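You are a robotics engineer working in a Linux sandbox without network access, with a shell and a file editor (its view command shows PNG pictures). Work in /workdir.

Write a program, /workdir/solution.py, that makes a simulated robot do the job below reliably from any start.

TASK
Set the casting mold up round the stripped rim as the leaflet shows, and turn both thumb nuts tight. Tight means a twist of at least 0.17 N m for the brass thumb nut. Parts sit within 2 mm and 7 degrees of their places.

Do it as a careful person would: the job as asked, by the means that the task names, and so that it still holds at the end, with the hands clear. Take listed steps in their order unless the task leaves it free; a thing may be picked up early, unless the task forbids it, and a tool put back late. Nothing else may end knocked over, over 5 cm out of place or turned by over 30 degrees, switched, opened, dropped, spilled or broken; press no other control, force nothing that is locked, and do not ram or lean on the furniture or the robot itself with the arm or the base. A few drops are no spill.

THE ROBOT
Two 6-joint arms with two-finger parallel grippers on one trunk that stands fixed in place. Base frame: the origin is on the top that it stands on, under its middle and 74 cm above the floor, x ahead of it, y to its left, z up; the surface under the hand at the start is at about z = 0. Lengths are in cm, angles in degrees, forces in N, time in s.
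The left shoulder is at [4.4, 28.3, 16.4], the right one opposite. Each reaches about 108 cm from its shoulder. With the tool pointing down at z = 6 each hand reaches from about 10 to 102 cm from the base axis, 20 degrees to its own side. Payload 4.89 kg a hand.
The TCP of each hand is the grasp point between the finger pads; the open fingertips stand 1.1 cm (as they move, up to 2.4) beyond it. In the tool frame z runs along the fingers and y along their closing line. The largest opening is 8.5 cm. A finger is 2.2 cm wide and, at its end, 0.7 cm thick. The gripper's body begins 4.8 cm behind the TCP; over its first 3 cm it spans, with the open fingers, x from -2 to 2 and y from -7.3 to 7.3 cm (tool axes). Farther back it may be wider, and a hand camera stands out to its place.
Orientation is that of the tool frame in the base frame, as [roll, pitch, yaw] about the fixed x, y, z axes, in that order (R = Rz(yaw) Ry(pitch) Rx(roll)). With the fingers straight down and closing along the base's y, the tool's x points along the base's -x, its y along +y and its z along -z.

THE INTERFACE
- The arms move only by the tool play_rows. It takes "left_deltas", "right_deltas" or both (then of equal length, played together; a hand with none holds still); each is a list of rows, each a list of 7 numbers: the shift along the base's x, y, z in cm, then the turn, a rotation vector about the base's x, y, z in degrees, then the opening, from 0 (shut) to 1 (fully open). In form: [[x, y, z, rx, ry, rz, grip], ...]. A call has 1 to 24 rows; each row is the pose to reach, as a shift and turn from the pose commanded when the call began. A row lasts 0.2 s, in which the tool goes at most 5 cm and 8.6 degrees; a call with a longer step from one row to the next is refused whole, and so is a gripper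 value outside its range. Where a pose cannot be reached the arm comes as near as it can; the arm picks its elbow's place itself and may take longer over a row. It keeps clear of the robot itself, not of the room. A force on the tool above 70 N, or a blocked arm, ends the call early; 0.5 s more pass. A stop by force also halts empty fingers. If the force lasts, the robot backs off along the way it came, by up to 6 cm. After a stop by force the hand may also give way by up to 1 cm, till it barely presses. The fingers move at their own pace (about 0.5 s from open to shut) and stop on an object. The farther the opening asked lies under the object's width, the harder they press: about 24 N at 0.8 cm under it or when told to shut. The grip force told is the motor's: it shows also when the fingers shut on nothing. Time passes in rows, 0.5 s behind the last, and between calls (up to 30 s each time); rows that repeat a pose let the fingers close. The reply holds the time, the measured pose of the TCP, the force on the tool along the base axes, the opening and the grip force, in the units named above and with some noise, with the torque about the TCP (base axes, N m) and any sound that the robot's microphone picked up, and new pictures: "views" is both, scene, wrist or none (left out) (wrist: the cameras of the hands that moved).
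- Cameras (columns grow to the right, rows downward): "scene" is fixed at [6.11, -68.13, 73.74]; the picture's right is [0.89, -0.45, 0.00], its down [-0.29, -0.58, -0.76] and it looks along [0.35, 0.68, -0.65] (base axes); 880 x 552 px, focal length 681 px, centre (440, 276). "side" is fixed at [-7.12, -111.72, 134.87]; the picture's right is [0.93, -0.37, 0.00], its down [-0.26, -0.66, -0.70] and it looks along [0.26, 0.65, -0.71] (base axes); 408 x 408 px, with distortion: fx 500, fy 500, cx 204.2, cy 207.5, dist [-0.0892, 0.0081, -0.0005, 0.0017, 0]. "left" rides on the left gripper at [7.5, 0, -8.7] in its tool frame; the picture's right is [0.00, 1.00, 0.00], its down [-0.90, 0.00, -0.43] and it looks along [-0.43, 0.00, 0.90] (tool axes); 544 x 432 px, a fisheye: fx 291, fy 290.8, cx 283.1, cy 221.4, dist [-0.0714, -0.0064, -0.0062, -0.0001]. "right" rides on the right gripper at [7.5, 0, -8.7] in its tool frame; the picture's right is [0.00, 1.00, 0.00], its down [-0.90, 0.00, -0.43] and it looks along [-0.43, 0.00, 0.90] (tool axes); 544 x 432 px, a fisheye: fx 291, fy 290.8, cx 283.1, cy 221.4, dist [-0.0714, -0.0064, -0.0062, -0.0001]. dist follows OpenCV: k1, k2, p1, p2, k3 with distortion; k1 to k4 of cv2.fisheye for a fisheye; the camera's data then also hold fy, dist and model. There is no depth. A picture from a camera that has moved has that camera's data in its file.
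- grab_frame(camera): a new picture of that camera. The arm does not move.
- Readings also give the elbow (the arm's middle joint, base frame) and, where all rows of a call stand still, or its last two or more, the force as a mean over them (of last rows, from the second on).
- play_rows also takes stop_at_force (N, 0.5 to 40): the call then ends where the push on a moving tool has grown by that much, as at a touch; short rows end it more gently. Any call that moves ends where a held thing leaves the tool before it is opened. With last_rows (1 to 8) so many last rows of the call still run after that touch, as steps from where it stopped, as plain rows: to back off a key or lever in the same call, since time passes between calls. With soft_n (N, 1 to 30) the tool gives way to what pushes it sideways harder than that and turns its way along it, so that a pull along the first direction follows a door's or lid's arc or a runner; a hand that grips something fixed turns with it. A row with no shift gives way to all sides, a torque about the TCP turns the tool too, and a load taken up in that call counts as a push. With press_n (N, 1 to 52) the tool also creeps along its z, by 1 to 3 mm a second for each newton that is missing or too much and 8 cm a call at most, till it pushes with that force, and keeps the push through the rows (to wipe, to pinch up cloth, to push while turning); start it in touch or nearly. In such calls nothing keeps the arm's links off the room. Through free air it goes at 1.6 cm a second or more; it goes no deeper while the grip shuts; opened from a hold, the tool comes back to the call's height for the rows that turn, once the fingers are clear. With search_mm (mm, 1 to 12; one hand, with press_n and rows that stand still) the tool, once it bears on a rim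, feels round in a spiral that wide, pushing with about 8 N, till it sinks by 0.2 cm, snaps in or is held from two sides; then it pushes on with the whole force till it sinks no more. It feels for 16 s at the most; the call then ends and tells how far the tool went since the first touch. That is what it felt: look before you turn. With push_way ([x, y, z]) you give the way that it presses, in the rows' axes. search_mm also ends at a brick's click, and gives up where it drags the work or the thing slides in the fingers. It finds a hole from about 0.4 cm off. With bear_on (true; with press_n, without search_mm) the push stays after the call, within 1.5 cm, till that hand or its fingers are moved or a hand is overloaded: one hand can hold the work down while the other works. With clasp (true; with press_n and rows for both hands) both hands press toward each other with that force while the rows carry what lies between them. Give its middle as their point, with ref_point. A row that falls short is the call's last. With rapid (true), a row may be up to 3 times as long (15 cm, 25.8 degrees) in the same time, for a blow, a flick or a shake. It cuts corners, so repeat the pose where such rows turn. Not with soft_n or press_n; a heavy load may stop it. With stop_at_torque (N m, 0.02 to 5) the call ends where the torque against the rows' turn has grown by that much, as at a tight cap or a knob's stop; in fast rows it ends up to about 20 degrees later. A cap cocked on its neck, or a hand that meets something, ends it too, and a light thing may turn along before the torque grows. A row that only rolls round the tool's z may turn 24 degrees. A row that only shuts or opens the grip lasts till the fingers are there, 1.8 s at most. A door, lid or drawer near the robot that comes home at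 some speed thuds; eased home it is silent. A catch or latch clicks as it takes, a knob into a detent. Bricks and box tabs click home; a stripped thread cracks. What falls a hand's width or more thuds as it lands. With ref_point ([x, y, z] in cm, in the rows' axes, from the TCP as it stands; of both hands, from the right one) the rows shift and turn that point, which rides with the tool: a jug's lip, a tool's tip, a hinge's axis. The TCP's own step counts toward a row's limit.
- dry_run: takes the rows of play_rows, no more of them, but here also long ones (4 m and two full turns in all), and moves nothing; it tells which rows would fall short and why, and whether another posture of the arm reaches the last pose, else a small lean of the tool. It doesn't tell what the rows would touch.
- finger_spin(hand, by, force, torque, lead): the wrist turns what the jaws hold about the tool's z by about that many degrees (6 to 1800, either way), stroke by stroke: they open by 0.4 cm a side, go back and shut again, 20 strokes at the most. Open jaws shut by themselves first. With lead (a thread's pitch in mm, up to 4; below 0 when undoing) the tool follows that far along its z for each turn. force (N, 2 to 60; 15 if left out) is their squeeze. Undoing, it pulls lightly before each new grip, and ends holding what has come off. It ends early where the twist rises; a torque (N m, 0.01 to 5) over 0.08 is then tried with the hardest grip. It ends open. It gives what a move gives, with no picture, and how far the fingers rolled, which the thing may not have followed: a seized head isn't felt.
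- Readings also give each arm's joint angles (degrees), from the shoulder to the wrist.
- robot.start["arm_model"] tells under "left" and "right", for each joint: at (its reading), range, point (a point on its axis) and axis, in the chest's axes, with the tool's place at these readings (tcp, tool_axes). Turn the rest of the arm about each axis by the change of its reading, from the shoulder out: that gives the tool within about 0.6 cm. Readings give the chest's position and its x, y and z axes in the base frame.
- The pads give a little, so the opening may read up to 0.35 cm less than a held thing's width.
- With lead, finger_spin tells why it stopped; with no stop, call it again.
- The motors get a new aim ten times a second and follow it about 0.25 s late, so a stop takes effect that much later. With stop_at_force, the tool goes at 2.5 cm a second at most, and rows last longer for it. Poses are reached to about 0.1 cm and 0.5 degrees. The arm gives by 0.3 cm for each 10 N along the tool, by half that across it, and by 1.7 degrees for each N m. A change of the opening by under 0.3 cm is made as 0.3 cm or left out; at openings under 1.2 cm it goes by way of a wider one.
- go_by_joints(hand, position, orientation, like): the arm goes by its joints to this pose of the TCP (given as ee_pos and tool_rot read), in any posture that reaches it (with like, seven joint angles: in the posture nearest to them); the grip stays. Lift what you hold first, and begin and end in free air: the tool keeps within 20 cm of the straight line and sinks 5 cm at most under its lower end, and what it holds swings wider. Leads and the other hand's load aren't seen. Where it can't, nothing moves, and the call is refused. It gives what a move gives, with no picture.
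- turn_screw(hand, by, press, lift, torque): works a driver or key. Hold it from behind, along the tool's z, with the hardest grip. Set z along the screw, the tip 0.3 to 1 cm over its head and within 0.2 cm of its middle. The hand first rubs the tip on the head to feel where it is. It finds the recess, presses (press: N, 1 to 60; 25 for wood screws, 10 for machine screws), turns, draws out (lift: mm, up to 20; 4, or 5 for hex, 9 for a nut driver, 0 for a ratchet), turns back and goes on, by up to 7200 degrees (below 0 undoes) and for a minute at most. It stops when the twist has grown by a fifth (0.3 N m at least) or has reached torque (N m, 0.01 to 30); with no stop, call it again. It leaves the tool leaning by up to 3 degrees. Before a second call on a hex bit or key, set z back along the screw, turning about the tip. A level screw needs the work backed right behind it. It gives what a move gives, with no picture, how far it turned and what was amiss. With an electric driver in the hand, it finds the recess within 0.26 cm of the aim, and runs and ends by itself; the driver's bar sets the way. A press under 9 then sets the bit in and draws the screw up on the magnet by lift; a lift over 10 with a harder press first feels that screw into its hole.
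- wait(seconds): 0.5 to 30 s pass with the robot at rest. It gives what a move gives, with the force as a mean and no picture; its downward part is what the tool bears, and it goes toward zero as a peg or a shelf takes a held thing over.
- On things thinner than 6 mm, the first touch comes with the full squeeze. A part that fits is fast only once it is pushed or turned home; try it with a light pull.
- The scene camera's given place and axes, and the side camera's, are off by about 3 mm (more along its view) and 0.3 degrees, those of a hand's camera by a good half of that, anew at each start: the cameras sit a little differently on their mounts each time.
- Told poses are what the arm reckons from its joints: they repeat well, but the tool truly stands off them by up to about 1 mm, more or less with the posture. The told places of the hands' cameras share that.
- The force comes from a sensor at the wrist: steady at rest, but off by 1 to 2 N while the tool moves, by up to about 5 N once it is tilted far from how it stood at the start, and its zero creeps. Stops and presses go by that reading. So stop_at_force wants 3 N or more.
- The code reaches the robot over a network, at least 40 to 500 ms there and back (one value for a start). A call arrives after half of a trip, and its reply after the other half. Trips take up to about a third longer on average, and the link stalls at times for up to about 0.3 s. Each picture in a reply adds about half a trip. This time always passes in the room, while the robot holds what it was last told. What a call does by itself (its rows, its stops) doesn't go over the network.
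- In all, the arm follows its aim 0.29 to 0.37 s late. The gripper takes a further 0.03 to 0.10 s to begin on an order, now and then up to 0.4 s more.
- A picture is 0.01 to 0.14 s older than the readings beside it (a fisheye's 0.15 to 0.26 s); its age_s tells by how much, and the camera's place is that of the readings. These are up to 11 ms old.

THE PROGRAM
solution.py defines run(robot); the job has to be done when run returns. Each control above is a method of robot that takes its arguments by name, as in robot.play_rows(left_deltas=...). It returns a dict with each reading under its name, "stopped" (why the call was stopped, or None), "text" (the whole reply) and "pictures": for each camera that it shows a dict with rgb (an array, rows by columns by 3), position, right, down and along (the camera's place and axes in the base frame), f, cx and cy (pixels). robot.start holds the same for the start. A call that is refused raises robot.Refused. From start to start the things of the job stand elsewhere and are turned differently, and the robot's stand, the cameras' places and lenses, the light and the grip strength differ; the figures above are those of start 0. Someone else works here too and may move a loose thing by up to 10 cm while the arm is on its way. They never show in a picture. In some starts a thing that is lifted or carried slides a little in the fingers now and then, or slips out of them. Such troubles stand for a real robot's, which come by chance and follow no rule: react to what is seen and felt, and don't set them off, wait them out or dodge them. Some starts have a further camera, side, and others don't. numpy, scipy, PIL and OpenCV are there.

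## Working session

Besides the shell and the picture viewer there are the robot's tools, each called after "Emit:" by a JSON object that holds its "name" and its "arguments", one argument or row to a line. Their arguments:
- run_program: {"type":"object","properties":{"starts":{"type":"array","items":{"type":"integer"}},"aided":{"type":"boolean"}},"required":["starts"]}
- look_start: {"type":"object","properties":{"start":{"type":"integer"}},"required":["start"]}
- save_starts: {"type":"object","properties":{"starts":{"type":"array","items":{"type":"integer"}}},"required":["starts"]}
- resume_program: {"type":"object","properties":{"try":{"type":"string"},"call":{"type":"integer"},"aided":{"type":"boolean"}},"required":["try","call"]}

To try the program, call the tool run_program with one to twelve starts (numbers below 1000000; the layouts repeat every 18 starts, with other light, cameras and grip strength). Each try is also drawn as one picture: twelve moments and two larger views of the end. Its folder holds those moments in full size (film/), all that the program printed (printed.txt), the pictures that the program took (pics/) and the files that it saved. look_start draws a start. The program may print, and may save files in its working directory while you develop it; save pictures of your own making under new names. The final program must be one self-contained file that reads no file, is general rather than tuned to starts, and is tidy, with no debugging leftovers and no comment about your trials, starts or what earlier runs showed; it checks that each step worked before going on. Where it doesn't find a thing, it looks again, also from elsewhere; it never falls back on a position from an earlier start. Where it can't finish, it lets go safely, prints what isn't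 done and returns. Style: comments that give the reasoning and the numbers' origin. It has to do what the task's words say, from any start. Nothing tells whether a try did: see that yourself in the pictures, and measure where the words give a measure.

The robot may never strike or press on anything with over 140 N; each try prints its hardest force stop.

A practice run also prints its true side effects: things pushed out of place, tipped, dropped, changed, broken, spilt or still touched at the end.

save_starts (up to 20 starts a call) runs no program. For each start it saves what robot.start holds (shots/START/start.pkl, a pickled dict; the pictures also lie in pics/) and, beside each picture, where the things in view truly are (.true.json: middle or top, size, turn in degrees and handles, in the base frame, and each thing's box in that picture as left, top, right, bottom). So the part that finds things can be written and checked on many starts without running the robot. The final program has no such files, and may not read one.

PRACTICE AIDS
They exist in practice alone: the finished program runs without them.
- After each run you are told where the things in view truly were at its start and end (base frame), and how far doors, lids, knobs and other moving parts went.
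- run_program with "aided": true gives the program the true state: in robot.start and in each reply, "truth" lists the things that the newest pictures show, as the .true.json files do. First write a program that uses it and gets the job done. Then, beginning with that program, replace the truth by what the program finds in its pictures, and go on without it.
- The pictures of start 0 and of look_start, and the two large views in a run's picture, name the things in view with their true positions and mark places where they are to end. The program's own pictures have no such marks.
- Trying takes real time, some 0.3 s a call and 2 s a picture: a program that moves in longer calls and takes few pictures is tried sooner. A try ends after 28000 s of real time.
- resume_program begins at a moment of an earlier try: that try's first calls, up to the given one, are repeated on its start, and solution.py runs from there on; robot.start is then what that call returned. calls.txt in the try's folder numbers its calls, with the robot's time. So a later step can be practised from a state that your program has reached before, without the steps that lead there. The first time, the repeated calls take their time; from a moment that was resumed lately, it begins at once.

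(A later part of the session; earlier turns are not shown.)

Emit:
{"name": "run_program", "arguments": {
  "starts": [108,109,110,111,112,113,114,115,116,117,118,119]
}}

```text
start 108: the program ran to its end; ended at 1023 s after 343 calls; force stops 0; side effects: none; picture: runs/034_start108/film.png
truly, at the start (base frame, cm): green pattern plate middle [44.3, 14.5, 1.5], turned -90.0 degrees; stripped master rim middle [21.8, -15.7, 1.5], turned -12.0 degrees; red pouring cone middle [16.3, 14.7, 1.6], turned 160.0 degrees; yellow register dome middle [26.2, -14.3, 1.4], turned -117.0 degrees; yellow register dome middle [16.6, -9.9, 0.8], turned 77.0 degrees; long mold wall middle [32.0, 22.5, 3.2], turned -90.0 degrees; short mold wall middle [25.2, 22.5, 3.2], turned -90.0 degrees; long mold wall middle [35.4, 22.5, 3.2], turned -90.0 degrees; short mold wall middle [28.6, 22.5, 3.2], turned -90.0 degrees; black clamp frame middle [42.8, -27.0, 1.0], turned -90.0 degrees; brass thumb nut middle [24.8, -26.2, 1.3], turned 124.0 degrees; brass thumb nut middle [34.9, -28.2, 1.3], turned -136.0 degrees; casting mold leaflet middle [60.9, -4.0, 13.9], turned -90.0 degrees; blue project board middle [44.8, -4.0, 0.3], turned -90.0 degrees; mold base middle [38.3, -4.0, 4.4], turned -90.0 degrees; slotted wall stand middle [30.3, 22.5, 1.3], turned -90.0 degrees
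truly, at the end (base frame, cm): green pattern plate middle [38.2, -3.9, 2.7], turned -89.0 degrees; stripped master rim middle [38.2, -3.5, 3.9], turned 21.0 degrees; red pouring cone middle [38.3, -7.0, 4.6], turned 4.0 degrees; yellow register dome middle [40.0, -0.7, 3.8], turned 70.0 degrees; yellow register dome middle [36.4, -0.7, 3.8], turned 168.0 degrees; long mold wall middle [34.9, -4.0, 4.0], turned -89.0 degrees; short mold wall middle [38.2, -9.2, 4.0], turned -179.0 degrees; long mold wall middle [41.5, -3.9, 4.0], turned -90.0 degrees; short mold wall middle [38.1, 1.4, 4.0], turned 0.0 degrees; black clamp frame middle [38.2, -4.0, 6.6], turned -90.0 degrees; brass thumb nut middle [38.2, -10.9, 7.7], turned 77.0 degrees; brass thumb nut middle [38.1, 3.1, 7.7], turned -21.0 degrees; teal club t-shirt middle [30.5, 49.1, 4.1], its own corners (two of the hem, then the upper outer ends) [[16.9, 53.5, 0.2], [30.5, 50.9, 0.1], [21.9, 41.4, 0.3], [23.5, 57.0, 0.1]], the middle of its top edge [44.4, 48.2, 0.9], 13% lying open; shipping label middle [25.5, -48.0, 7.5], turned -90.0 degrees; label feeder middle [28.1, -48.0, 3.8], turned -90.0 degrees; carton leaflet middle [52.9, -77.0, 13.3], turned -90.0 degrees
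truly, parts that move: brown carton back wall turns from 90 (shut) to 0 (open) degrees: 178 at the start, 178 to 178 on the way, 178 at the end; brown carton back bottom flap turns from 90 (shut) to 0 (open) degrees: 0 at the start, 0 to 0 on the way, 0 at the end
nut: the left hand: stopped in row 14 (left hand): the held thing left the tool; the commanded pose is now the measured one
The mold is set up and both nuts are tight.

start 109: the program ran to its end; ended at 982 s after 330 calls; force stops 0; side effects: none; picture: runs/034_start109/film.png
truly, at the start (base frame, cm): green pattern plate middle [44.6, 23.7, 1.5], turned -20.0 degrees; stripped master rim middle [19.4, 13.4, 1.5], turned -151.0 degrees; red pouring cone middle [11.7, -0.8, 1.6], turned 49.0 degrees; yellow register dome middle [16.2, -2.3, 0.8], turned 102.0 degrees; yellow register dome middle [21.6, -6.2, 1.4], turned -152.0 degrees; long mold wall middle [32.0, 22.5, 3.2], turned -90.0 degrees; short mold wall middle [25.2, 22.5, 3.2], turned -90.0 degrees; long mold wall middle [35.4, 22.5, 3.2], turned -90.0 degrees; short mold wall middle [28.6, 22.5, 3.2], turned -90.0 degrees; black clamp frame middle [38.4, -22.6, 1.0], turned -106.0 degrees; brass thumb nut middle [29.2, -12.4, 1.3], turned 124.0 degrees; brass thumb nut middle [25.4, -29.6, 1.3], turned -66.0 degrees; casting mold leaflet middle [60.9, -4.0, 13.9], turned -90.0 degrees; blue project board middle [44.8, -4.0, 0.3], turned -90.0 degrees; mold base middle [38.3, -4.0, 4.4], turned -90.0 degrees; teal club t-shirt middle [30.5, 49.1, 4.1], its own corners (two of the hem, then the upper outer ends) [[16.9, 53.5, 0.2], [30.5, 50.9, 0.1], [21.9, 41.4, 0.3], [23.5, 57.0, 0.1]], the middle of its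 top edge [44.4, 48.2, 0.9], 13% lying open
truly, at the end (base frame, cm): green pattern plate middle [38.3, -3.9, 2.7], turned -90.0 degrees; stripped master rim middle [38.3, -3.5, 3.9], turned -123.0 degrees; red pouring cone middle [38.3, -7.0, 4.6], turned 99.0 degrees; yellow register dome middle [36.5, -0.7, 3.8], turned 36.0 degrees; yellow register dome middle [40.1, -0.7, 3.8], turned -163.0 degrees; long mold wall middle [34.9, -3.9, 4.0], turned -90.0 degrees; short mold wall middle [38.2, -9.2, 4.0], turned -180.0 degrees; long mold wall middle [41.5, -3.9, 4.0], turned -90.0 degrees; short mold wall middle [38.1, 1.4, 4.0], turned 0.0 degrees; black clamp frame middle [38.2, -3.9, 6.6], turned -89.0 degrees; brass thumb nut middle [38.2, 3.1, 7.7], turned -47.0 degrees; brass thumb nut middle [38.2, -10.9, 7.7], turned -107.0 degrees; teal club t-shirt middle [30.5, 49.1, 4.1], its own corners (two of the hem, then the upper outer ends) [[16.9, 53.5, 0.2], [30.5, 50.9, 0.1], [21.9, 41.4, 0.3], [23.5, 57.0, 0.1]], the middle of its top edge [44.4, 48.2, 0.9], 13% lying open; shipping label middle [25.5, -48.0, 7.5], turned -90.0 degrees; label feeder middle [28.1, -48.0, 3.8], turned -90.0 degrees; carton leaflet middle [52.9, -77.0, 13.3], turned -90.0 degrees
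truly, parts that move: brown carton left wall turns from 90 (shut) to 0 (open) degrees: 2 at the start, 2 to 2 on the way, 2 at the end; brown carton back top flap turns from 90 (shut) to 0 (open) degrees: 0 at the start, 0 to 0 on the way, 0 at the end; brown carton back bottom flap turns from 90 (shut) to 0 (open) degrees: 0 at the start, 0 to 0 on the way, 0 at the end; brown carton back wall turns from 90 (shut) to 0 (open) degrees: 178 at the start, 178 to 178 on the way, 178 at the end; brown carton left top flap turns from 90 (shut) to 0 (open) degrees: 0 at the start, 0 to 0 on the way, 0 at the end
The mold is set up and both nuts are tight.

start 110: the program ran to its end; ended at 960 s after 337 calls; force stops 0; side effects: none; picture: runs/034_start110/film.png
truly, at the start (base frame, cm): green pattern plate middle [43.1, 19.4, 1.5], turned -84.0 degrees; stripped master rim middle [30.0, 9.9, 1.5], turned -77.0 degrees; red pouring cone middle [40.7, 9.7, 2.2], turned -165.0 degrees; yellow register dome middle [15.1, 1.1, 0.8], turned -9.0 degrees; yellow register dome middle [25.7, -30.3, 1.4], turned -177.0 degrees; long mold wall middle [32.0, 22.5, 3.2], turned -90.0 degrees; short mold wall middle [25.2, 22.5, 3.2], turned -90.0 degrees; long mold wall middle [35.4, 22.5, 3.2], turned -90.0 degrees; short mold wall middle [28.6, 22.5, 3.2], turned -90.0 degrees; black clamp frame middle [42.8, -27.0, 1.0], turned -90.0 degrees; brass thumb nut middle [27.9, -5.3, 1.3], turned -165.0 degrees; brass thumb nut middle [20.4, -14.1, 1.3], turned -17.0 degrees; casting mold leaflet middle [60.9, -4.0, 13.9], turned -90.0 degrees; blue project board middle [44.8, -4.0, 0.3], turned -90.0 degrees; mold base middle [38.3, -4.0, 4.4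], turned -90.0 degrees; teal club t-shirt middle [30.5, 49.1, 4.1], its own corners (two of the hem, then the upper outer ends) [[16.9, 53.5, 0.2], [30.5, 50.9, 0.1], [21.9, 41.4, 0.3], [23.5, 57.0, 0.1]], the middle of its top edge [44.4, 48.2, 0.9], 13% lying open
truly, at the end (base frame, cm): green pattern plate middle [38.2, -3.8, 2.7], turned -90.0 degrees; stripped master rim middle [38.2, -3.4, 3.9], turned -68.0 degrees; red pouring cone middle [38.1, -6.9, 4.6], turned -143.0 degrees; yellow register dome middle [40.0, -0.6, 3.8], turned 122.0 degrees; yellow register dome middle [36.4, -0.6, 3.8], turned -89.0 degrees; long mold wall middle [34.9, -3.8, 4.0], turned -90.0 degrees; short mold wall middle [38.1, -9.1, 4.0], turned 179.0 degrees; long mold wall middle [41.5, -3.8, 4.0], turned -90.0 degrees; short mold wall middle [38.2, 1.4, 4.0], turned 0.0 degrees; black clamp frame middle [38.2, -3.9, 6.6], turned -91.0 degrees; brass thumb nut middle [38.2, 3.2, 7.7], turned 6.0 degrees; brass thumb nut middle [38.1, -10.8, 7.7], turned -73.0 degrees; teal club t-shirt middle [30.5, 49.1, 4.1], its own corners (two of the hem, then the upper outer ends) [[16.9, 53.5, 0.2], [30.5, 50.9, 0.1], [21.9, 41.4, 0.3], [23.5, 57.0, 0.1]], the middle of its top edge [44.4, 48.2, 0.9], 13% lying open; shipping label middle [25.5, -48.0, 7.5], turned -90.0 degrees; label feeder middle [28.1, -48.0, 3.8], turned -90.0 degrees; carton leaflet middle [52.9, -77.0, 13.3], turned -90.0 degrees
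truly, parts that move: brown carton back wall turns from 90 (shut) to 0 (open) degrees: 178 at the start, 178 to 178 on the way, 178 at the end; brown carton back bottom flap turns from 90 (shut) to 0 (open) degrees: 0 at the start, 0 to 0 on the way, 0 at the end; brown carton back top flap turns from 90 (shut) to 0 (open) degrees: 0 at the start, 0 to 0 on the way, 0 at the end; brown carton left top flap turns from 90 (shut) to 0 (open) degrees: 0 at the start, 0 to 0 on the way, 0 at the end; brown carton left bottom flap turns from 90 (shut) to 0 (open) degrees: 0 at the start, 0 to 0 on the way, 0 at the end
plate: the left hand: stopped in row 13 (left hand): the held thing left the tool; the commanded pose is now the measured one
The mold is set up and both nuts are tight.

start 111: the program ran to its end; ended at 1765 s after 760 calls; force stops 0; side effects: swap leaflet was pushed out of place; picture: runs/034_start111/film.png
truly, at the start (base frame, cm): green pattern plate middle [44.3, 9.5, 1.5], turned -90.0 degrees; stripped master rim middle [16.9, 17.9, 1.3], turned -137.0 degrees; red pouring cone middle [27.2, -8.4, 2.2], turned -134.0 degrees; yellow register dome middle [35.5, 7.5, 1.4], turned 52.0 degrees; yellow register dome middle [16.0, 0.3, 0.8], turned -99.0 degrees; long mold wall middle [32.0, 17.5, 3.2], turned -90.0 degrees; short mold wall middle [25.2, 17.5, 3.2], turned -90.0 degrees; long mold wall middle [35.4, 17.5, 3.2], turned -90.0 degrees; short mold wall middle [28.6, 17.5, 3.2], turned -90.0 degrees; black clamp frame middle [33.0, -34.6, 1.0], turned -61.0 degrees; brass thumb nut middle [20.6, -9.0, 1.3], turned -157.0 degrees; brass thumb nut middle [27.1, -22.9, 1.3], turned -3.0 degrees; casting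 mold leaflet middle [60.9, -9.0, 13.9], turned -90.0 degrees; blue project board middle [44.8, -9.0, 0.3], turned -90.0 degrees; slotted wall stand middle [30.3, 17.5, 1.3], turned -90.0 degrees; mold base middle [38.3, -9.0, 4.4], turned -90.0 degrees
truly, at the end (base frame, cm): green pattern plate middle [38.3, -9.0, 2.7], turned -90.0 degrees; stripped master rim middle [16.9, 17.9, 1.3], turned -137.0 degrees; red pouring cone middle [27.2, -8.4, 2.2], turned -134.0 degrees; yellow register dome middle [40.0, -5.8, 3.8], turned -161.0 degrees; yellow register dome middle [36.5, -5.9, 3.8], turned -152.0 degrees; long mold wall middle [28.8, 17.1, 3.2], turned -74.0 degrees; short mold wall middle [22.1, 15.0, 3.2], turned -74.0 degrees; long mold wall middle [32.1, 17.9, 3.2], turned -74.0 degrees; short mold wall middle [25.5, 16.2, 3.2], turned -74.0 degrees; black clamp frame middle [33.0, -34.6, 1.0], turned -61.0 degrees; brass thumb nut middle [20.6, -9.0, 1.3], turned -157.0 degrees; brass thumb nut middle [27.1, -22.9, 1.3], turned -3.0 degrees; teal club t-shirt middle [30.5, 44.1, 4.1], its own corners (two of the hem, then the upper outer ends) [[16.9, 48.5, 0.2], [30.5, 45.9, 0.1], [21.9, 36.4, 0.3], [23.5, 52.0, 0.1]], the middle of its top edge [44.4, 43.2, 0.9], 13% lying open; shipping label middle [25.5, -53.0, 7.5], turned -90.0 degrees; label feeder middle [28.1, -53.0, 3.8], turned -90.0 degrees; casting mold leaflet middle [60.9, -9.0, 13.9], turned -90.0 degrees
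truly, parts that move: brown carton left wall turns from 90 (shut) to 0 (open) degrees: 2 at the start, 2 to 2 on the way, 2 at the end; brown carton back bottom flap turns from 90 (shut) to 0 (open) degrees: 0 at the start, 0 to 0 on the way, 0 at the end; brown carton left bottom flap turns from 90 (shut) to 0 (open) degrees: 0 at the start, 0 to 0 on the way, 0 at the end; brown carton left top flap turns from 90 (shut) to 0 (open) degrees: 0 at the start, 0 to 0 on the way, 0 at the end
rim: it is not where it was seen
rim: it is nowhere in sight
rim: it is not where it was seen
rim: it is nowhere in sight
rim: it is nowhere in sight
rim: it is nowhere in sight
rim: it is not where it was seen
rim: it is not where it was seen
rim: it is nowhere in sight
rim: it is not where it was seen
rim: it is not where it was seen
rim: it is nowhere in sight
rim: the fingers didn't get it
rim: a finger met something on the way down
rim: it is not where it was seen
rim: the hand can't get at it
rim: the hand can't get at it
rim: it is not where it was seen
rim: it is not where it was seen
Not done: rim, cone, short wall, short wall, long wall, long wall, frame, nut, nut

start 112: the program ran to its end; ended at 951 s after 331 calls; force stops 0; side effects: none; picture: runs/034_start112/film.png
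truly, at the start (base frame, cm): green pattern plate middle [43.6, 27.8, 1.5], turned 125.0 degrees; stripped master rim middle [28.6, 11.4, 1.5], turned -56.0 degrees; red pouring cone middle [18.4, -8.1, 2.2], turned 48.0 degrees; yellow register dome middle [23.7, 13.3, 1.4], turned -23.0 degrees; yellow register dome middle [11.7, 5.7, 0.8], turned -146.0 degrees; long mold wall middle [32.0, 22.5, 3.2], turned -90.0 degrees; short mold wall middle [25.2, 22.5, 3.2], turned -90.0 degrees; long mold wall middle [35.4, 22.5, 3.2], turned -90.0 degrees; short mold wall middle [28.6, 22.5, 3.2], turned -90.0 degrees; black clamp frame middle [42.8, -27.0, 1.0], turned -90.0 degrees; brass thumb nut middle [34.4, 8.5, 1.3], turned -41.0 degrees; brass thumb nut middle [38.5, -16.0, 1.3], turned 162.0 degrees; casting mold leaflet middle [60.9, -4.0, 13.9], turned -90.0 degrees; blue project board middle [44.8, -4.0, 0.3], turned -90.0 degrees; mold base middle [38.3, -4.0, 4.4], turned -90.0 degrees; teal club t-shirt middle [30.5, 49.1, 4.1], its own corners (two of the hem, then the upper outer ends) [[16.9, 53.5, 0.2], [30.5, 50.9, 0.1], [21.9, 41.4, 0.3], [23.5, 57.0, 0.1]], the middle of its top edge [44.4, 48.2, 0.9], 13% lying open
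truly, at the end (base frame, cm): green pattern plate middle [38.0, -3.9, 2.7], turned -92.0 degrees; stripped master rim middle [38.0, -3.5, 3.9], turned -48.0 degrees; red pouring cone middle [37.9, -7.0, 4.6], turned -83.0 degrees; yellow register dome middle [39.9, -0.8, 3.8], turned -40.0 degrees; yellow register dome middle [36.3, -0.6, 3.8], turned -82.0 degrees; long mold wall middle [34.7, -3.7, 4.0], turned -92.0 degrees; short mold wall middle [37.9, -9.1, 4.0], turned 178.0 degrees; long mold wall middle [41.4, -3.9, 4.0], turned -92.0 degrees; short mold wall middle [38.2, 1.5, 4.0], turned -2.0 degrees; black clamp frame middle [38.1, -3.7, 6.6], turned -93.0 degrees; brass thumb nut middle [38.3, 3.2, 7.7], turned 101.0 degrees; brass thumb nut middle [37.8, -10.8, 7.7], turned 115.0 degrees; teal club t-shirt middle [30.5, 49.1, 4.1], its own corners (two of the hem, then the upper outer ends) [[16.9, 53.5, 0.2], [30.5, 50.9, 0.1], [21.9, 41.4, 0.3], [23.5, 57.0, 0.1]], the middle of its top edge [44.4, 48.2, 0.9], 13% lying open; shipping label middle [25.5, -48.0, 7.5], turned -90.0 degrees; label feeder middle [28.1, -48.0, 3.8], turned -90.0 degrees; carton leaflet middle [52.9, -77.0, 13.3], turned -90.0 degrees
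truly, parts that move: brown carton left wall turns from 90 (shut) to 0 (open) degrees: 2 at the start, 2 to 2 on the way, 2 at the end; brown carton back wall turns from 90 (shut) to 0 (open) degrees: 178 at the start, 178 to 178 on the way, 178 at the end; brown carton back bottom flap turns from 90 (shut) to 0 (open) degrees: 0 at the start, 0 to 0 on the way, 0 at the end
The mold is set up and both nuts are tight.

start 113: the program ran to its end; ended at 1112 s after 410 calls; force stops 0; side effects: none; picture: runs/034_start113/film.png
truly, at the start (base frame, cm): green pattern plate middle [43.0, 20.9, 1.5], turned -178.0 degrees; stripped master rim middle [29.7, -5.6, 1.5], turned 177.0 degrees; red pouring cone middle [16.1, 22.1, 1.0], turned -77.0 degrees; yellow register dome middle [14.5, 1.1, 0.7], turned 22.0 degrees; yellow register dome middle [24.6, -21.7, 1.4], turned 65.0 degrees; long mold wall middle [32.0, 22.5, 3.2], turned -90.0 degrees; short mold wall middle [25.2, 22.5, 3.2], turned -90.0 degrees; long mold wall middle [35.4, 22.5, 3.2], turned -90.0 degrees; short mold wall middle [28.6, 22.5, 3.2], turned -90.0 degrees; black clamp frame middle [38.7, -27.9, 1.0], turned 87.0 degrees; brass thumb nut middle [17.9, -7.2, 1.3], turned -10.0 degrees; brass thumb nut middle [29.7, -21.6, 1.3], turned -151.0 degrees; casting mold leaflet middle [60.9, -4.0, 13.9], turned -90.0 degrees; blue project board middle [44.8, -4.0, 0.3], turned -90.0 degrees; mold base middle [38.3, -4.0, 4.4], turned -90.0 degrees; slotted wall stand middle [30.3, 22.5, 1.3], turned -90.0 degrees
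truly, at the end (base frame, cm): green pattern plate middle [38.1, -4.1, 2.7], turned -90.0 degrees; stripped master rim middle [38.1, -3.7, 3.9], turned 122.0 degrees; red pouring cone middle [38.1, -7.2, 4.6], turned -117.0 degrees; yellow register dome middle [39.9, -0.9, 3.8], turned 70.0 degrees; yellow register dome middle [36.4, -0.9, 3.8], turned 142.0 degrees; long mold wall middle [34.9, -4.0, 4.0], turned -91.0 degrees; short mold wall middle [38.1, -9.3, 4.0], turned 0.0 degrees; long mold wall middle [41.4, -4.1, 4.0], turned -90.0 degrees; short mold wall middle [38.2, 1.2, 4.0], turned 180.0 degrees; black clamp frame middle [38.2, -4.1, 6.6], turned 90.0 degrees; brass thumb nut middle [38.2, 3.0, 7.7], turned 104.0 degrees; brass thumb nut middle [38.1, -11.0, 7.7], turned 67.0 degrees; teal club t-shirt middle [30.5, 49.1, 4.1], its own corners (two of the hem, then the upper outer ends) [[16.9, 53.5, 0.2], [30.5, 50.9, 0.1], [21.9, 41.4, 0.3], [23.5, 57.0, 0.1]], the middle of its top edge [44.4, 48.2, 0.9], 13% lying open; shipping label middle [25.5, -48.0, 7.5], turned -90.0 degrees; label feeder middle [28.1, -48.0, 3.8], turned -90.0 degrees; carton leaflet middle [52.9, -77.0, 13.3], turned -90.0 degrees
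truly, parts that move: brown carton back bottom flap turns from 90 (shut) to 0 (open) degrees: 0 at the start, 0 to 0 on the way, 0 at the end; brown carton back wall turns from 90 (shut) to 0 (open) degrees: 178 at the start, 178 to 178 on the way, 178 at the end; brown carton front bottom flap turns from 90 (shut) to 0 (open) degrees: 0 at the start, 0 to 0 on the way, 0 at the end; brown carton left bottom flap turns from 90 (shut) to 0 (open) degrees: 0 at the start, 0 to 0 on the way, 0 at the end
The mold is set up and both nuts are tight.

start 114: the program ran to its end; ended at 902 s after 327 calls; force stops 0; side effects: none; picture: runs/034_start114/film.png
truly, at the start (base frame, cm): green pattern plate middle [44.4, 25.4, 1.5], turned 118.0 degrees; stripped master rim middle [41.6, -18.8, 1.5], turned -22.0 degrees; red pouring cone middle [35.6, -26.4, 2.2], turned -62.0 degrees; yellow register dome middle [31.1, 6.2, 1.4], turned 36.0 degrees; yellow register dome middle [36.2, -19.2, 1.4], turned -70.0 degrees; long mold wall middle [32.0, 22.5, 3.2], turned -90.0 degrees; short mold wall middle [25.2, 22.5, 3.2], turned -90.0 degrees; long mold wall middle [35.4, 22.5, 3.2], turned -90.0 degrees; short mold wall middle [28.6, 22.5, 3.2], turned -90.0 degrees; black clamp frame middle [19.4, -27.5, 1.0], turned -87.0 degrees; brass thumb nut middle [42.9, -27.8, 1.3], turned 28.0 degrees; brass thumb nut middle [18.6, -15.0, 1.3], turned 127.0 degrees; casting mold leaflet middle [60.9, -4.0, 13.9], turned -90.0 degrees; blue project board middle [44.8, -4.0, 0.3], turned -90.0 degrees; teal club t-shirt middle [30.5, 49.1, 4.1], its own corners (two of the hem, then the upper outer ends) [[16.9, 53.5, 0.2], [30.5, 50.9, 0.1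], [21.9, 41.4, 0.3], [23.5, 57.0, 0.1]], the middle of its top edge [44.4, 48.2, 0.9], 13% lying open; mold base middle [38.3, -4.0, 4.4], turned -90.0 degrees
truly, at the end (base frame, cm): green pattern plate middle [38.1, -4.0, 2.7], turned -89.0 degrees; stripped master rim middle [38.1, -3.6, 3.9], turned 0.0 degrees; red pouring cone middle [38.2, -7.1, 4.6], turned 171.0 degrees; yellow register dome middle [39.9, -0.8, 3.8], turned 8.0 degrees; yellow register dome middle [36.3, -0.8, 3.8], turned 5.0 degrees; long mold wall middle [34.9, -3.9, 4.0], turned -90.0 degrees; short mold wall middle [38.2, -9.2, 4.0], turned -179.0 degrees; long mold wall middle [41.5, -3.8, 4.0], turned -90.0 degrees; short mold wall middle [38.1, 1.4, 4.0], turned 0.0 degrees; black clamp frame middle [38.1, -4.0, 6.6], turned -89.0 degrees; brass thumb nut middle [38.2, -10.9, 7.7], turned -40.0 degrees; brass thumb nut middle [38.1, 3.1, 7.7], turned -61.0 degrees; teal club t-shirt middle [30.5, 49.1, 4.1], its own corners (two of the hem, then the upper outer ends) [[16.9, 53.5, 0.2], [30.5, 50.9, 0.1], [21.9, 41.4, 0.3], [23.5, 57.0, 0.1]], the middle of its top edge [44.4, 48.2, 0.9], 13% lying open; shipping label middle [25.5, -48.0, 7.5], turned -90.0 degrees; label feeder middle [28.1, -48.0, 3.8], turned -90.0 degrees; carton leaflet middle [52.9, -77.0, 13.3], turned -90.0 degrees
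truly, parts that move: brown carton back bottom flap turns from 90 (shut) to 0 (open) degrees: 0 at the start, 0 to 0 on the way, 0 at the end; brown carton front bottom flap turns from 90 (shut) to 0 (open) degrees: 0 at the start, 0 to 0 on the way, 0 at the end; brown carton left top flap turns from 90 (shut) to 0 (open) degrees: 0 at the start, 0 to 0 on the way, 0 at the end; brown carton back wall turns from 90 (shut) to 0 (open) degrees: 178 at the start, 178 to 178 on the way, 178 at the end
The mold is set up and both nuts are tight.

start 115: the program ran to its end; ended at 1209 s after 447 calls; force stops 0; side effects: none; picture: runs/034_start115/film.png
truly, at the start (base frame, cm): green pattern plate middle [44.3, 14.5, 1.5], turned -90.0 degrees; stripped master rim middle [18.7, 10.6, 1.5], turned 7.0 degrees; red pouring cone middle [18.5, -16.3, 2.2], turned 22.0 degrees; yellow register dome middle [16.1, 5.9, 0.8], turned 77.0 degrees; yellow register dome middle [22.7, -17.9, 1.4], turned 57.0 degrees; long mold wall middle [32.0, 22.5, 3.2], turned -90.0 degrees; short mold wall middle [25.2, 22.5, 3.2], turned -90.0 degrees; long mold wall middle [35.4, 22.5, 3.2], turned -90.0 degrees; short mold wall middle [28.6, 22.5, 3.2], turned -90.0 degrees; black clamp frame middle [40.8, -27.8, 1.0], turned 178.0 degrees; brass thumb nut middle [19.5, -11.5, 1.3], turned 101.0 degrees; brass thumb nut middle [19.4, -6.3, 1.3], turned -85.0 degrees; casting mold leaflet middle [60.9, -4.0, 13.9], turned -90.0 degrees; slotted wall stand middle [30.3, 22.5, 1.3], turned -90.0 degrees; blue project board middle [44.8, -4.0, 0.3], turned -90.0 degrees; mold base middle [38.3, -4.0, 4.4], turned -90.0 degrees
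truly, at the end (base frame, cm): green pattern plate middle [38.2, -3.9, 2.7], turned -90.0 degrees; stripped master rim middle [38.2, -3.5, 3.9], turned -17.0 degrees; red pouring cone middle [38.2, -7.0, 4.6], turned 42.0 degrees; yellow register dome middle [36.4, -0.7, 3.8], turned 18.0 degrees; yellow register dome middle [40.0, -0.8, 3.8], turned -139.0 degrees; long mold wall middle [34.8, -3.8, 4.0], turned 90.0 degrees; short mold wall middle [38.1, -9.2, 4.0], turned 180.0 degrees; long mold wall middle [41.4, -4.0, 4.0], turned -90.0 degrees; short mold wall middle [38.1, 1.4, 4.0], turned 0.0 degrees; black clamp frame middle [38.2, -3.8, 6.6], turned -91.0 degrees; brass thumb nut middle [38.1, -10.9, 7.7], turned 47.0 degrees; brass thumb nut middle [38.2, 3.1, 7.7], turned 81.0 degrees; teal club t-shirt middle [30.5, 49.1, 4.1], its own corners (two of the hem, then the upper outer ends) [[16.9, 53.5, 0.2], [30.5, 50.9, 0.1], [21.9, 41.4, 0.3], [23.5, 57.0, 0.1]], the middle of its top edge [44.4, 48.2, 0.9], 13% lying open; shipping label middle [25.5, -48.0, 7.5], turned -90.0 degrees; label feeder middle [28.1, -48.0, 3.8], turned -90.0 degrees; carton leaflet middle [52.9, -77.0, 13.3], turned -90.0 degrees
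truly, parts that move: brown carton back wall turns from 90 (shut) to 0 (open) degrees: 178 at the start, 178 to 178 on the way, 178 at the end; brown carton back bottom flap turns from 90 (shut) to 0 (open) degrees: 0 at the start, 0 to 0 on the way, 0 at the end; brown carton left bottom flap turns from 90 (shut) to 0 (open) degrees: 0 at the start, 0 to 0 on the way, 0 at the end
long wall: the left hand: stopped in row 4 (left hand): the held thing left the tool; the commanded pose is now the measured one
long wall: it doesn't go into its place
long wall: the left hand: stopped in row 5 (left hand): the held thing left the tool; the commanded pose is now the measured one
long wall: the left hand: stopped in row 3 (left hand): the held thing left the tool; the commanded pose is now the measured one
The mold is set up and both nuts are tight.

start 116: the program ran to its end; ended at 1000 s after 370 calls; force stops 0; side effects: none; picture: runs/034_start116/film.png
truly, at the start (base frame, cm): green pattern plate middle [41.8, 25.2, 1.5], turned -94.0 degrees; stripped master rim middle [20.0, 17.4, 1.5], turned 66.0 degrees; red pouring cone middle [28.7, -24.9, 2.2], turned 82.0 degrees; yellow register dome middle [31.9, 7.2, 1.4], turned 80.0 degrees; yellow register dome middle [20.3, 3.6, 1.4], turned -89.0 degrees; long mold wall middle [32.0, 22.5, 3.2], turned -90.0 degrees; short mold wall middle [25.2, 22.5, 3.2], turned -90.0 degrees; long mold wall middle [35.4, 22.5, 3.2], turned -90.0 degrees; short mold wall middle [28.6, 22.5, 3.2], turned -90.0 degrees; black clamp frame middle [40.4, -30.6, 1.0], turned 171.0 degrees; brass thumb nut middle [33.3, -15.2, 1.3], turned -180.0 degrees; brass thumb nut middle [21.2, -7.4, 1.3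], turned 123.0 degrees; casting mold leaflet middle [60.9, -4.0, 13.9], turned -90.0 degrees; blue project board middle [44.8, -4.0, 0.3], turned -90.0 degrees; mold base middle [38.3, -4.0, 4.4], turned -90.0 degrees
truly, at the end (base frame, cm): green pattern plate middle [38.2, -4.0, 2.7], turned -90.0 degrees; stripped master rim middle [38.2, -3.6, 3.9], turned 87.0 degrees; red pouring cone middle [38.2, -7.1, 4.6], turned -50.0 degrees; yellow register dome middle [40.0, -0.8, 3.8], turned -130.0 degrees; yellow register dome middle [36.4, -0.8, 3.8], turned -18.0 degrees; long mold wall middle [34.9, -4.0, 4.0], turned -90.0 degrees; short mold wall middle [38.2, -9.2, 4.0], turned -179.0 degrees; long mold wall middle [41.5, -3.9, 4.0], turned -90.0 degrees; short mold wall middle [38.1, 1.4, 4.0], turned 1.0 degrees; black clamp frame middle [38.2, -4.0, 6.6], turned -90.0 degrees; brass thumb nut middle [38.1, 3.1, 7.7], turned -22.0 degrees; brass thumb nut middle [38.2, -10.9, 7.7], turned 56.0 degrees; teal club t-shirt middle [30.5, 49.1, 4.1], its own corners (two of the hem, then the upper outer ends) [[16.9, 53.5, 0.2], [30.5, 50.9, 0.1], [21.9, 41.4, 0.3], [23.5, 57.0, 0.1]], the middle of its top edge [44.4, 48.2, 0.9], 13% lying open; shipping label middle [25.5, -48.0, 7.5], turned -90.0 degrees; label feeder middle [28.1, -48.0, 3.8], turned -90.0 degrees; carton leaflet middle [52.9, -77.0, 13.3], turned -90.0 degrees
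truly, parts that move: brown carton back top flap turns from 90 (shut) to 0 (open) degrees: 0 at the start, 0 to 0 on the way, 0 at the end; brown carton back wall turns from 90 (shut) to 0 (open) degrees: 178 at the start, 178 to 178 on the way, 178 at the end; brown carton back bottom flap turns from 90 (shut) to 0 (open) degrees: 0 at the start, 0 to 0 on the way, 0 at the end; brown carton left top flap turns from 90 (shut) to 0 (open) degrees: 0 at the start, 0 to 0 on the way, 0 at the end; brown carton left bottom flap turns from 90 (shut) to 0 (open) degrees: 0 at the start, 0 to 0 on the way, 0 at the end
short wall: the fingers didn't get it
frame: it slipped out of the fingers
The mold is set up and both nuts are tight.

start 117: the program ran to its end; ended at 895 s after 327 calls; force stops 0; side effects: none; picture: runs/034_start117/film.png
truly, at the start (base frame, cm): green pattern plate middle [43.0, 11.7, 1.5], turned -117.0 degrees; stripped master rim middle [13.3, 8.2, 0.9], turned -158.0 degrees; red pouring cone middle [20.6, -26.9, 2.2], turned -60.0 degrees; yellow register dome middle [19.3, -19.3, 1.4], turned -46.0 degrees; yellow register dome middle [13.8, 0.5, 0.8], turned 128.0 degrees; long mold wall middle [32.0, 17.5, 3.2], turned -90.0 degrees; short mold wall middle [25.2, 17.5, 3.2], turned -90.0 degrees; long mold wall middle [35.4, 17.5, 3.2], turned -90.0 degrees; short mold wall middle [28.6, 17.5, 3.2], turned -90.0 degrees; black clamp frame middle [42.8, -32.0, 1.0], turned -90.0 degrees; brass thumb nut middle [26.5, -33.1, 1.3], turned 19.0 degrees; brass thumb nut middle [26.4, -3.9, 1.3], turned 64.0 degrees; casting mold leaflet middle [60.9, -9.0, 13.9], turned -90.0 degrees; blue project board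 middle [44.8, -9.0, 0.3], turned -90.0 degrees; mold base middle [38.3, -9.0, 4.4], turned -90.0 degrees; slotted wall stand middle [30.3, 17.5, 1.3], turned -90.0 degrees
truly, at the end (base frame, cm): green pattern plate middle [38.2, -9.0, 2.7], turned -90.0 degrees; stripped master rim middle [38.2, -8.6, 3.9], turned 167.0 degrees; red pouring cone middle [38.2, -12.1, 4.6], turned -43.0 degrees; yellow register dome middle [40.0, -5.8, 3.8], turned 107.0 degrees; yellow register dome middle [36.4, -5.8, 3.8], turned 15.0 degrees; long mold wall middle [34.9, -8.9, 4.0], turned -90.0 degrees; short mold wall middle [38.2, -14.2, 4.0], turned -180.0 degrees; long mold wall middle [41.5, -8.9, 4.0], turned -90.0 degrees; short mold wall middle [38.2, -3.6, 4.0], turned 0.0 degrees; black clamp frame middle [38.2, -8.9, 6.6], turned -90.0 degrees; brass thumb nut middle [38.2, -15.9, 7.7], turned -41.0 degrees; brass thumb nut middle [38.1, -1.9, 7.7], turned -153.0 degrees; teal club t-shirt middle [30.4, 44.1, 4.1], its own corners (two of the hem, then the upper outer ends) [[16.9, 48.5, 0.2], [30.5, 45.9, 0.1], [21.9, 36.4, 0.3], [23.5, 52.0, 0.1]], the middle of its top edge [44.4, 43.2, 0.9], 13% lying open; shipping label middle [25.5, -53.0, 7.5], turned -90.0 degrees; label feeder middle [28.1, -53.0, 3.8], turned -90.0 degrees; casting mold leaflet middle [60.9, -9.0, 13.9], turned -90.0 degrees
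truly, parts that move: brown carton back top flap turns from 90 (shut) to 0 (open) degrees: 0 at the start, 0 to 0 on the way, 0 at the end; brown carton back bottom flap turns from 90 (shut) to 0 (open) degrees: 0 at the start, 0 to 0 on the way, 0 at the end; brown carton front bottom flap turns from 90 (shut) to 0 (open) degrees: 0 at the start, 0 to 0 on the way, 0 at the end; brown carton left top flap turns from 90 (shut) to 0 (open) degrees: 0 at the start, 0 to 0 on the way, 0 at the end; brown carton left bottom flap turns from 90 (shut) to 0 (open) degrees: 0 at the start, 0 to 0 on the way, 0 at the end
The mold is set up and both nuts are tight.

start 118: the program ran to its end; ended at 1051 s after 330 calls; force stops 0; side effects: none; picture: runs/034_start118/film.png
truly, at the start (base frame, cm): green pattern plate middle [46.7, 24.1, 1.5], turned 63.0 degrees; stripped master rim middle [29.6, 5.8, 1.5], turned -169.0 degrees; red pouring cone middle [20.6, 14.4, 2.2], turned -154.0 degrees; yellow register dome middle [24.1, 3.0, 1.4], turned -176.0 degrees; yellow register dome middle [28.4, -2.8, 1.4], turned -116.0 degrees; long mold wall middle [32.0, 22.5, 3.2], turned -90.0 degrees; short mold wall middle [25.2, 22.5, 3.2], turned -90.0 degrees; long mold wall middle [35.4, 22.5, 3.2], turned -90.0 degrees; short mold wall middle [28.6, 22.5, 3.2], turned -90.0 degrees; black clamp frame middle [40.4, -26.5, 1.0], turned 3.0 degrees; brass thumb nut middle [22.6, -12.2, 1.3], turned -161.0 degrees; brass thumb nut middle [22.7, -30.0, 1.3], turned -123.0 degrees; casting mold leaflet middle [60.9, -4.0, 13.9], turned -90.0 degrees; slotted wall stand middle [30.3, 22.5, 1.3], turned -90.0 degrees; blue project board middle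 [44.8, -4.0, 0.3], turned -90.0 degrees; mold base middle [38.3, -4.0, 4.4], turned -90.0 degrees
truly, at the end (base frame, cm): green pattern plate middle [38.1, -4.0, 2.7], turned -89.0 degrees; stripped master rim middle [38.2, -3.6, 3.9], turned 179.0 degrees; red pouring cone middle [38.2, -7.1, 4.6], turned 175.0 degrees; yellow register dome middle [36.3, -0.8, 3.8], turned 72.0 degrees; yellow register dome middle [39.9, -0.8, 3.8], turned -114.0 degrees; long mold wall middle [34.9, -4.0, 4.0], turned -89.0 degrees; short mold wall middle [38.2, -9.2, 4.0], turned -180.0 degrees; long mold wall middle [41.5, -3.9, 4.0], turned -89.0 degrees; short mold wall middle [38.1, 1.4, 4.0], turned 0.0 degrees; black clamp frame middle [38.1, -3.9, 6.6], turned 90.0 degrees; brass thumb nut middle [38.1, 3.1, 7.7], turned 19.0 degrees; brass thumb nut middle [38.2, -10.9, 7.7], turned -167.0 degrees; teal club t-shirt middle [30.5, 49.1, 4.1], its own corners (two of the hem, then the upper outer ends) [[16.9, 53.5, 0.2], [30.5, 50.9, 0.1], [21.9, 41.4, 0.3], [23.5, 57.0, 0.1]], the middle of its top edge [44.4, 48.2, 0.9], 13% lying open; shipping label middle [25.5, -48.0, 7.5], turned -90.0 degrees; label feeder middle [28.1, -48.0, 3.8], turned -90.0 degrees; carton leaflet middle [52.9, -77.0, 13.3], turned -90.0 degrees
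truly, parts that move: brown carton back wall turns from 90 (shut) to 0 (open) degrees: 178 at the start, 178 to 178 on the way, 178 at the end; brown carton back bottom flap turns from 90 (shut) to 0 (open) degrees: 0 at the start, 0 to 0 on the way, 0 at the end; brown carton left top flap turns from 90 (shut) to 0 (open) degrees: 0 at the start, 0 to 0 on the way, 0 at the end; brown carton left bottom flap turns from 90 (shut) to 0 (open) degrees: 0 at the start, 0 to 0 on the way, 0 at the end
The mold is set up and both nuts are tight.

start 119: the program ran to its end; ended at 956 s after 330 calls; force stops 0; side effects: none; picture: runs/034_start119/film.png
truly, at the start (base frame, cm): green pattern plate middle [44.4, 18.5, 1.5], turned 113.0 degrees; stripped master rim middle [19.4, 1.2, 1.5], turned -70.0 degrees; red pouring cone middle [29.9, 12.2, 2.2], turned 133.0 degrees; yellow register dome middle [29.7, 6.3, 1.4], turned -16.0 degrees; yellow register dome middle [11.8, 0.2, 0.8], turned 174.0 degrees; long mold wall middle [32.0, 22.5, 3.2], turned -90.0 degrees; short mold wall middle [25.2, 22.5, 3.2], turned -90.0 degrees; long mold wall middle [35.4, 22.5, 3.2], turned -90.0 degrees; short mold wall middle [28.6, 22.5, 3.2], turned -90.0 degrees; black clamp frame middle [42.8, -27.0, 1.0], turned -90.0 degrees; brass thumb nut middle [19.0, 7.6, 1.3], turned -165.0 degrees; brass thumb nut middle [30.7, -17.9, 1.3], turned -120.0 degrees; casting mold leaflet middle [60.9, -4.0, 13.9], turned -90.0 degrees; blue project board middle [44.8, -4.0, 0.3], turned -90.0 degrees; mold base middle [38.3, -4.0, 4.4], turned -90.0 degrees; slotted wall stand middle [30.3, 22.5, 1.3], turned -90.0 degrees
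truly, at the end (base frame, cm): green pattern plate middle [38.2, -3.9, 2.7], turned -90.0 degrees; stripped master rim middle [38.1, -3.5, 3.9], turned -45.0 degrees; red pouring cone middle [38.2, -7.0, 4.6], turned 149.0 degrees; yellow register dome middle [39.9, -0.7, 3.8], turned -22.0 degrees; yellow register dome middle [36.3, -0.7, 3.8], turned -95.0 degrees; long mold wall middle [34.8, -3.9, 4.0], turned -90.0 degrees; short mold wall middle [38.1, -9.3, 4.0], turned -180.0 degrees; long mold wall middle [41.4, -3.9, 4.0], turned -90.0 degrees; short mold wall middle [38.1, 1.4, 4.0], turned 0.0 degrees; black clamp frame middle [38.1, -4.0, 6.6], turned -90.0 degrees; brass thumb nut middle [38.1, 3.1, 7.7], turned -10.0 degrees; brass thumb nut middle [38.1, -10.9, 7.7], turned 175.0 degrees; teal club t-shirt middle [30.5, 49.1, 4.1], its own corners (two of the hem, then the upper outer ends) [[16.9, 53.5, 0.2], [30.5, 50.9, 0.1], [21.9, 41.4, 0.3], [23.5, 57.0, 0.1]], the middle of its top edge [44.4, 48.2, 0.9], 13% lying open; shipping label middle [25.5, -48.0, 7.5], turned -90.0 degrees; label feeder middle [28.1, -48.0, 3.8], turned -90.0 degrees; carton leaflet middle [52.9, -77.0, 13.3], turned -90.0 degrees
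truly, parts that move: brown carton left wall turns from 90 (shut) to 0 (open) degrees: 2 at the start, 2 to 2 on the way, 2 at the end; brown carton back bottom flap turns from 90 (shut) to 0 (open) degrees: 0 at the start, 0 to 0 on the way, 0 at the end; brown carton back wall turns from 90 (shut) to 0 (open) degrees: 178 at the start, 178 to 178 on the way, 178 at the end
The mold is set up and both nuts are tight.
```

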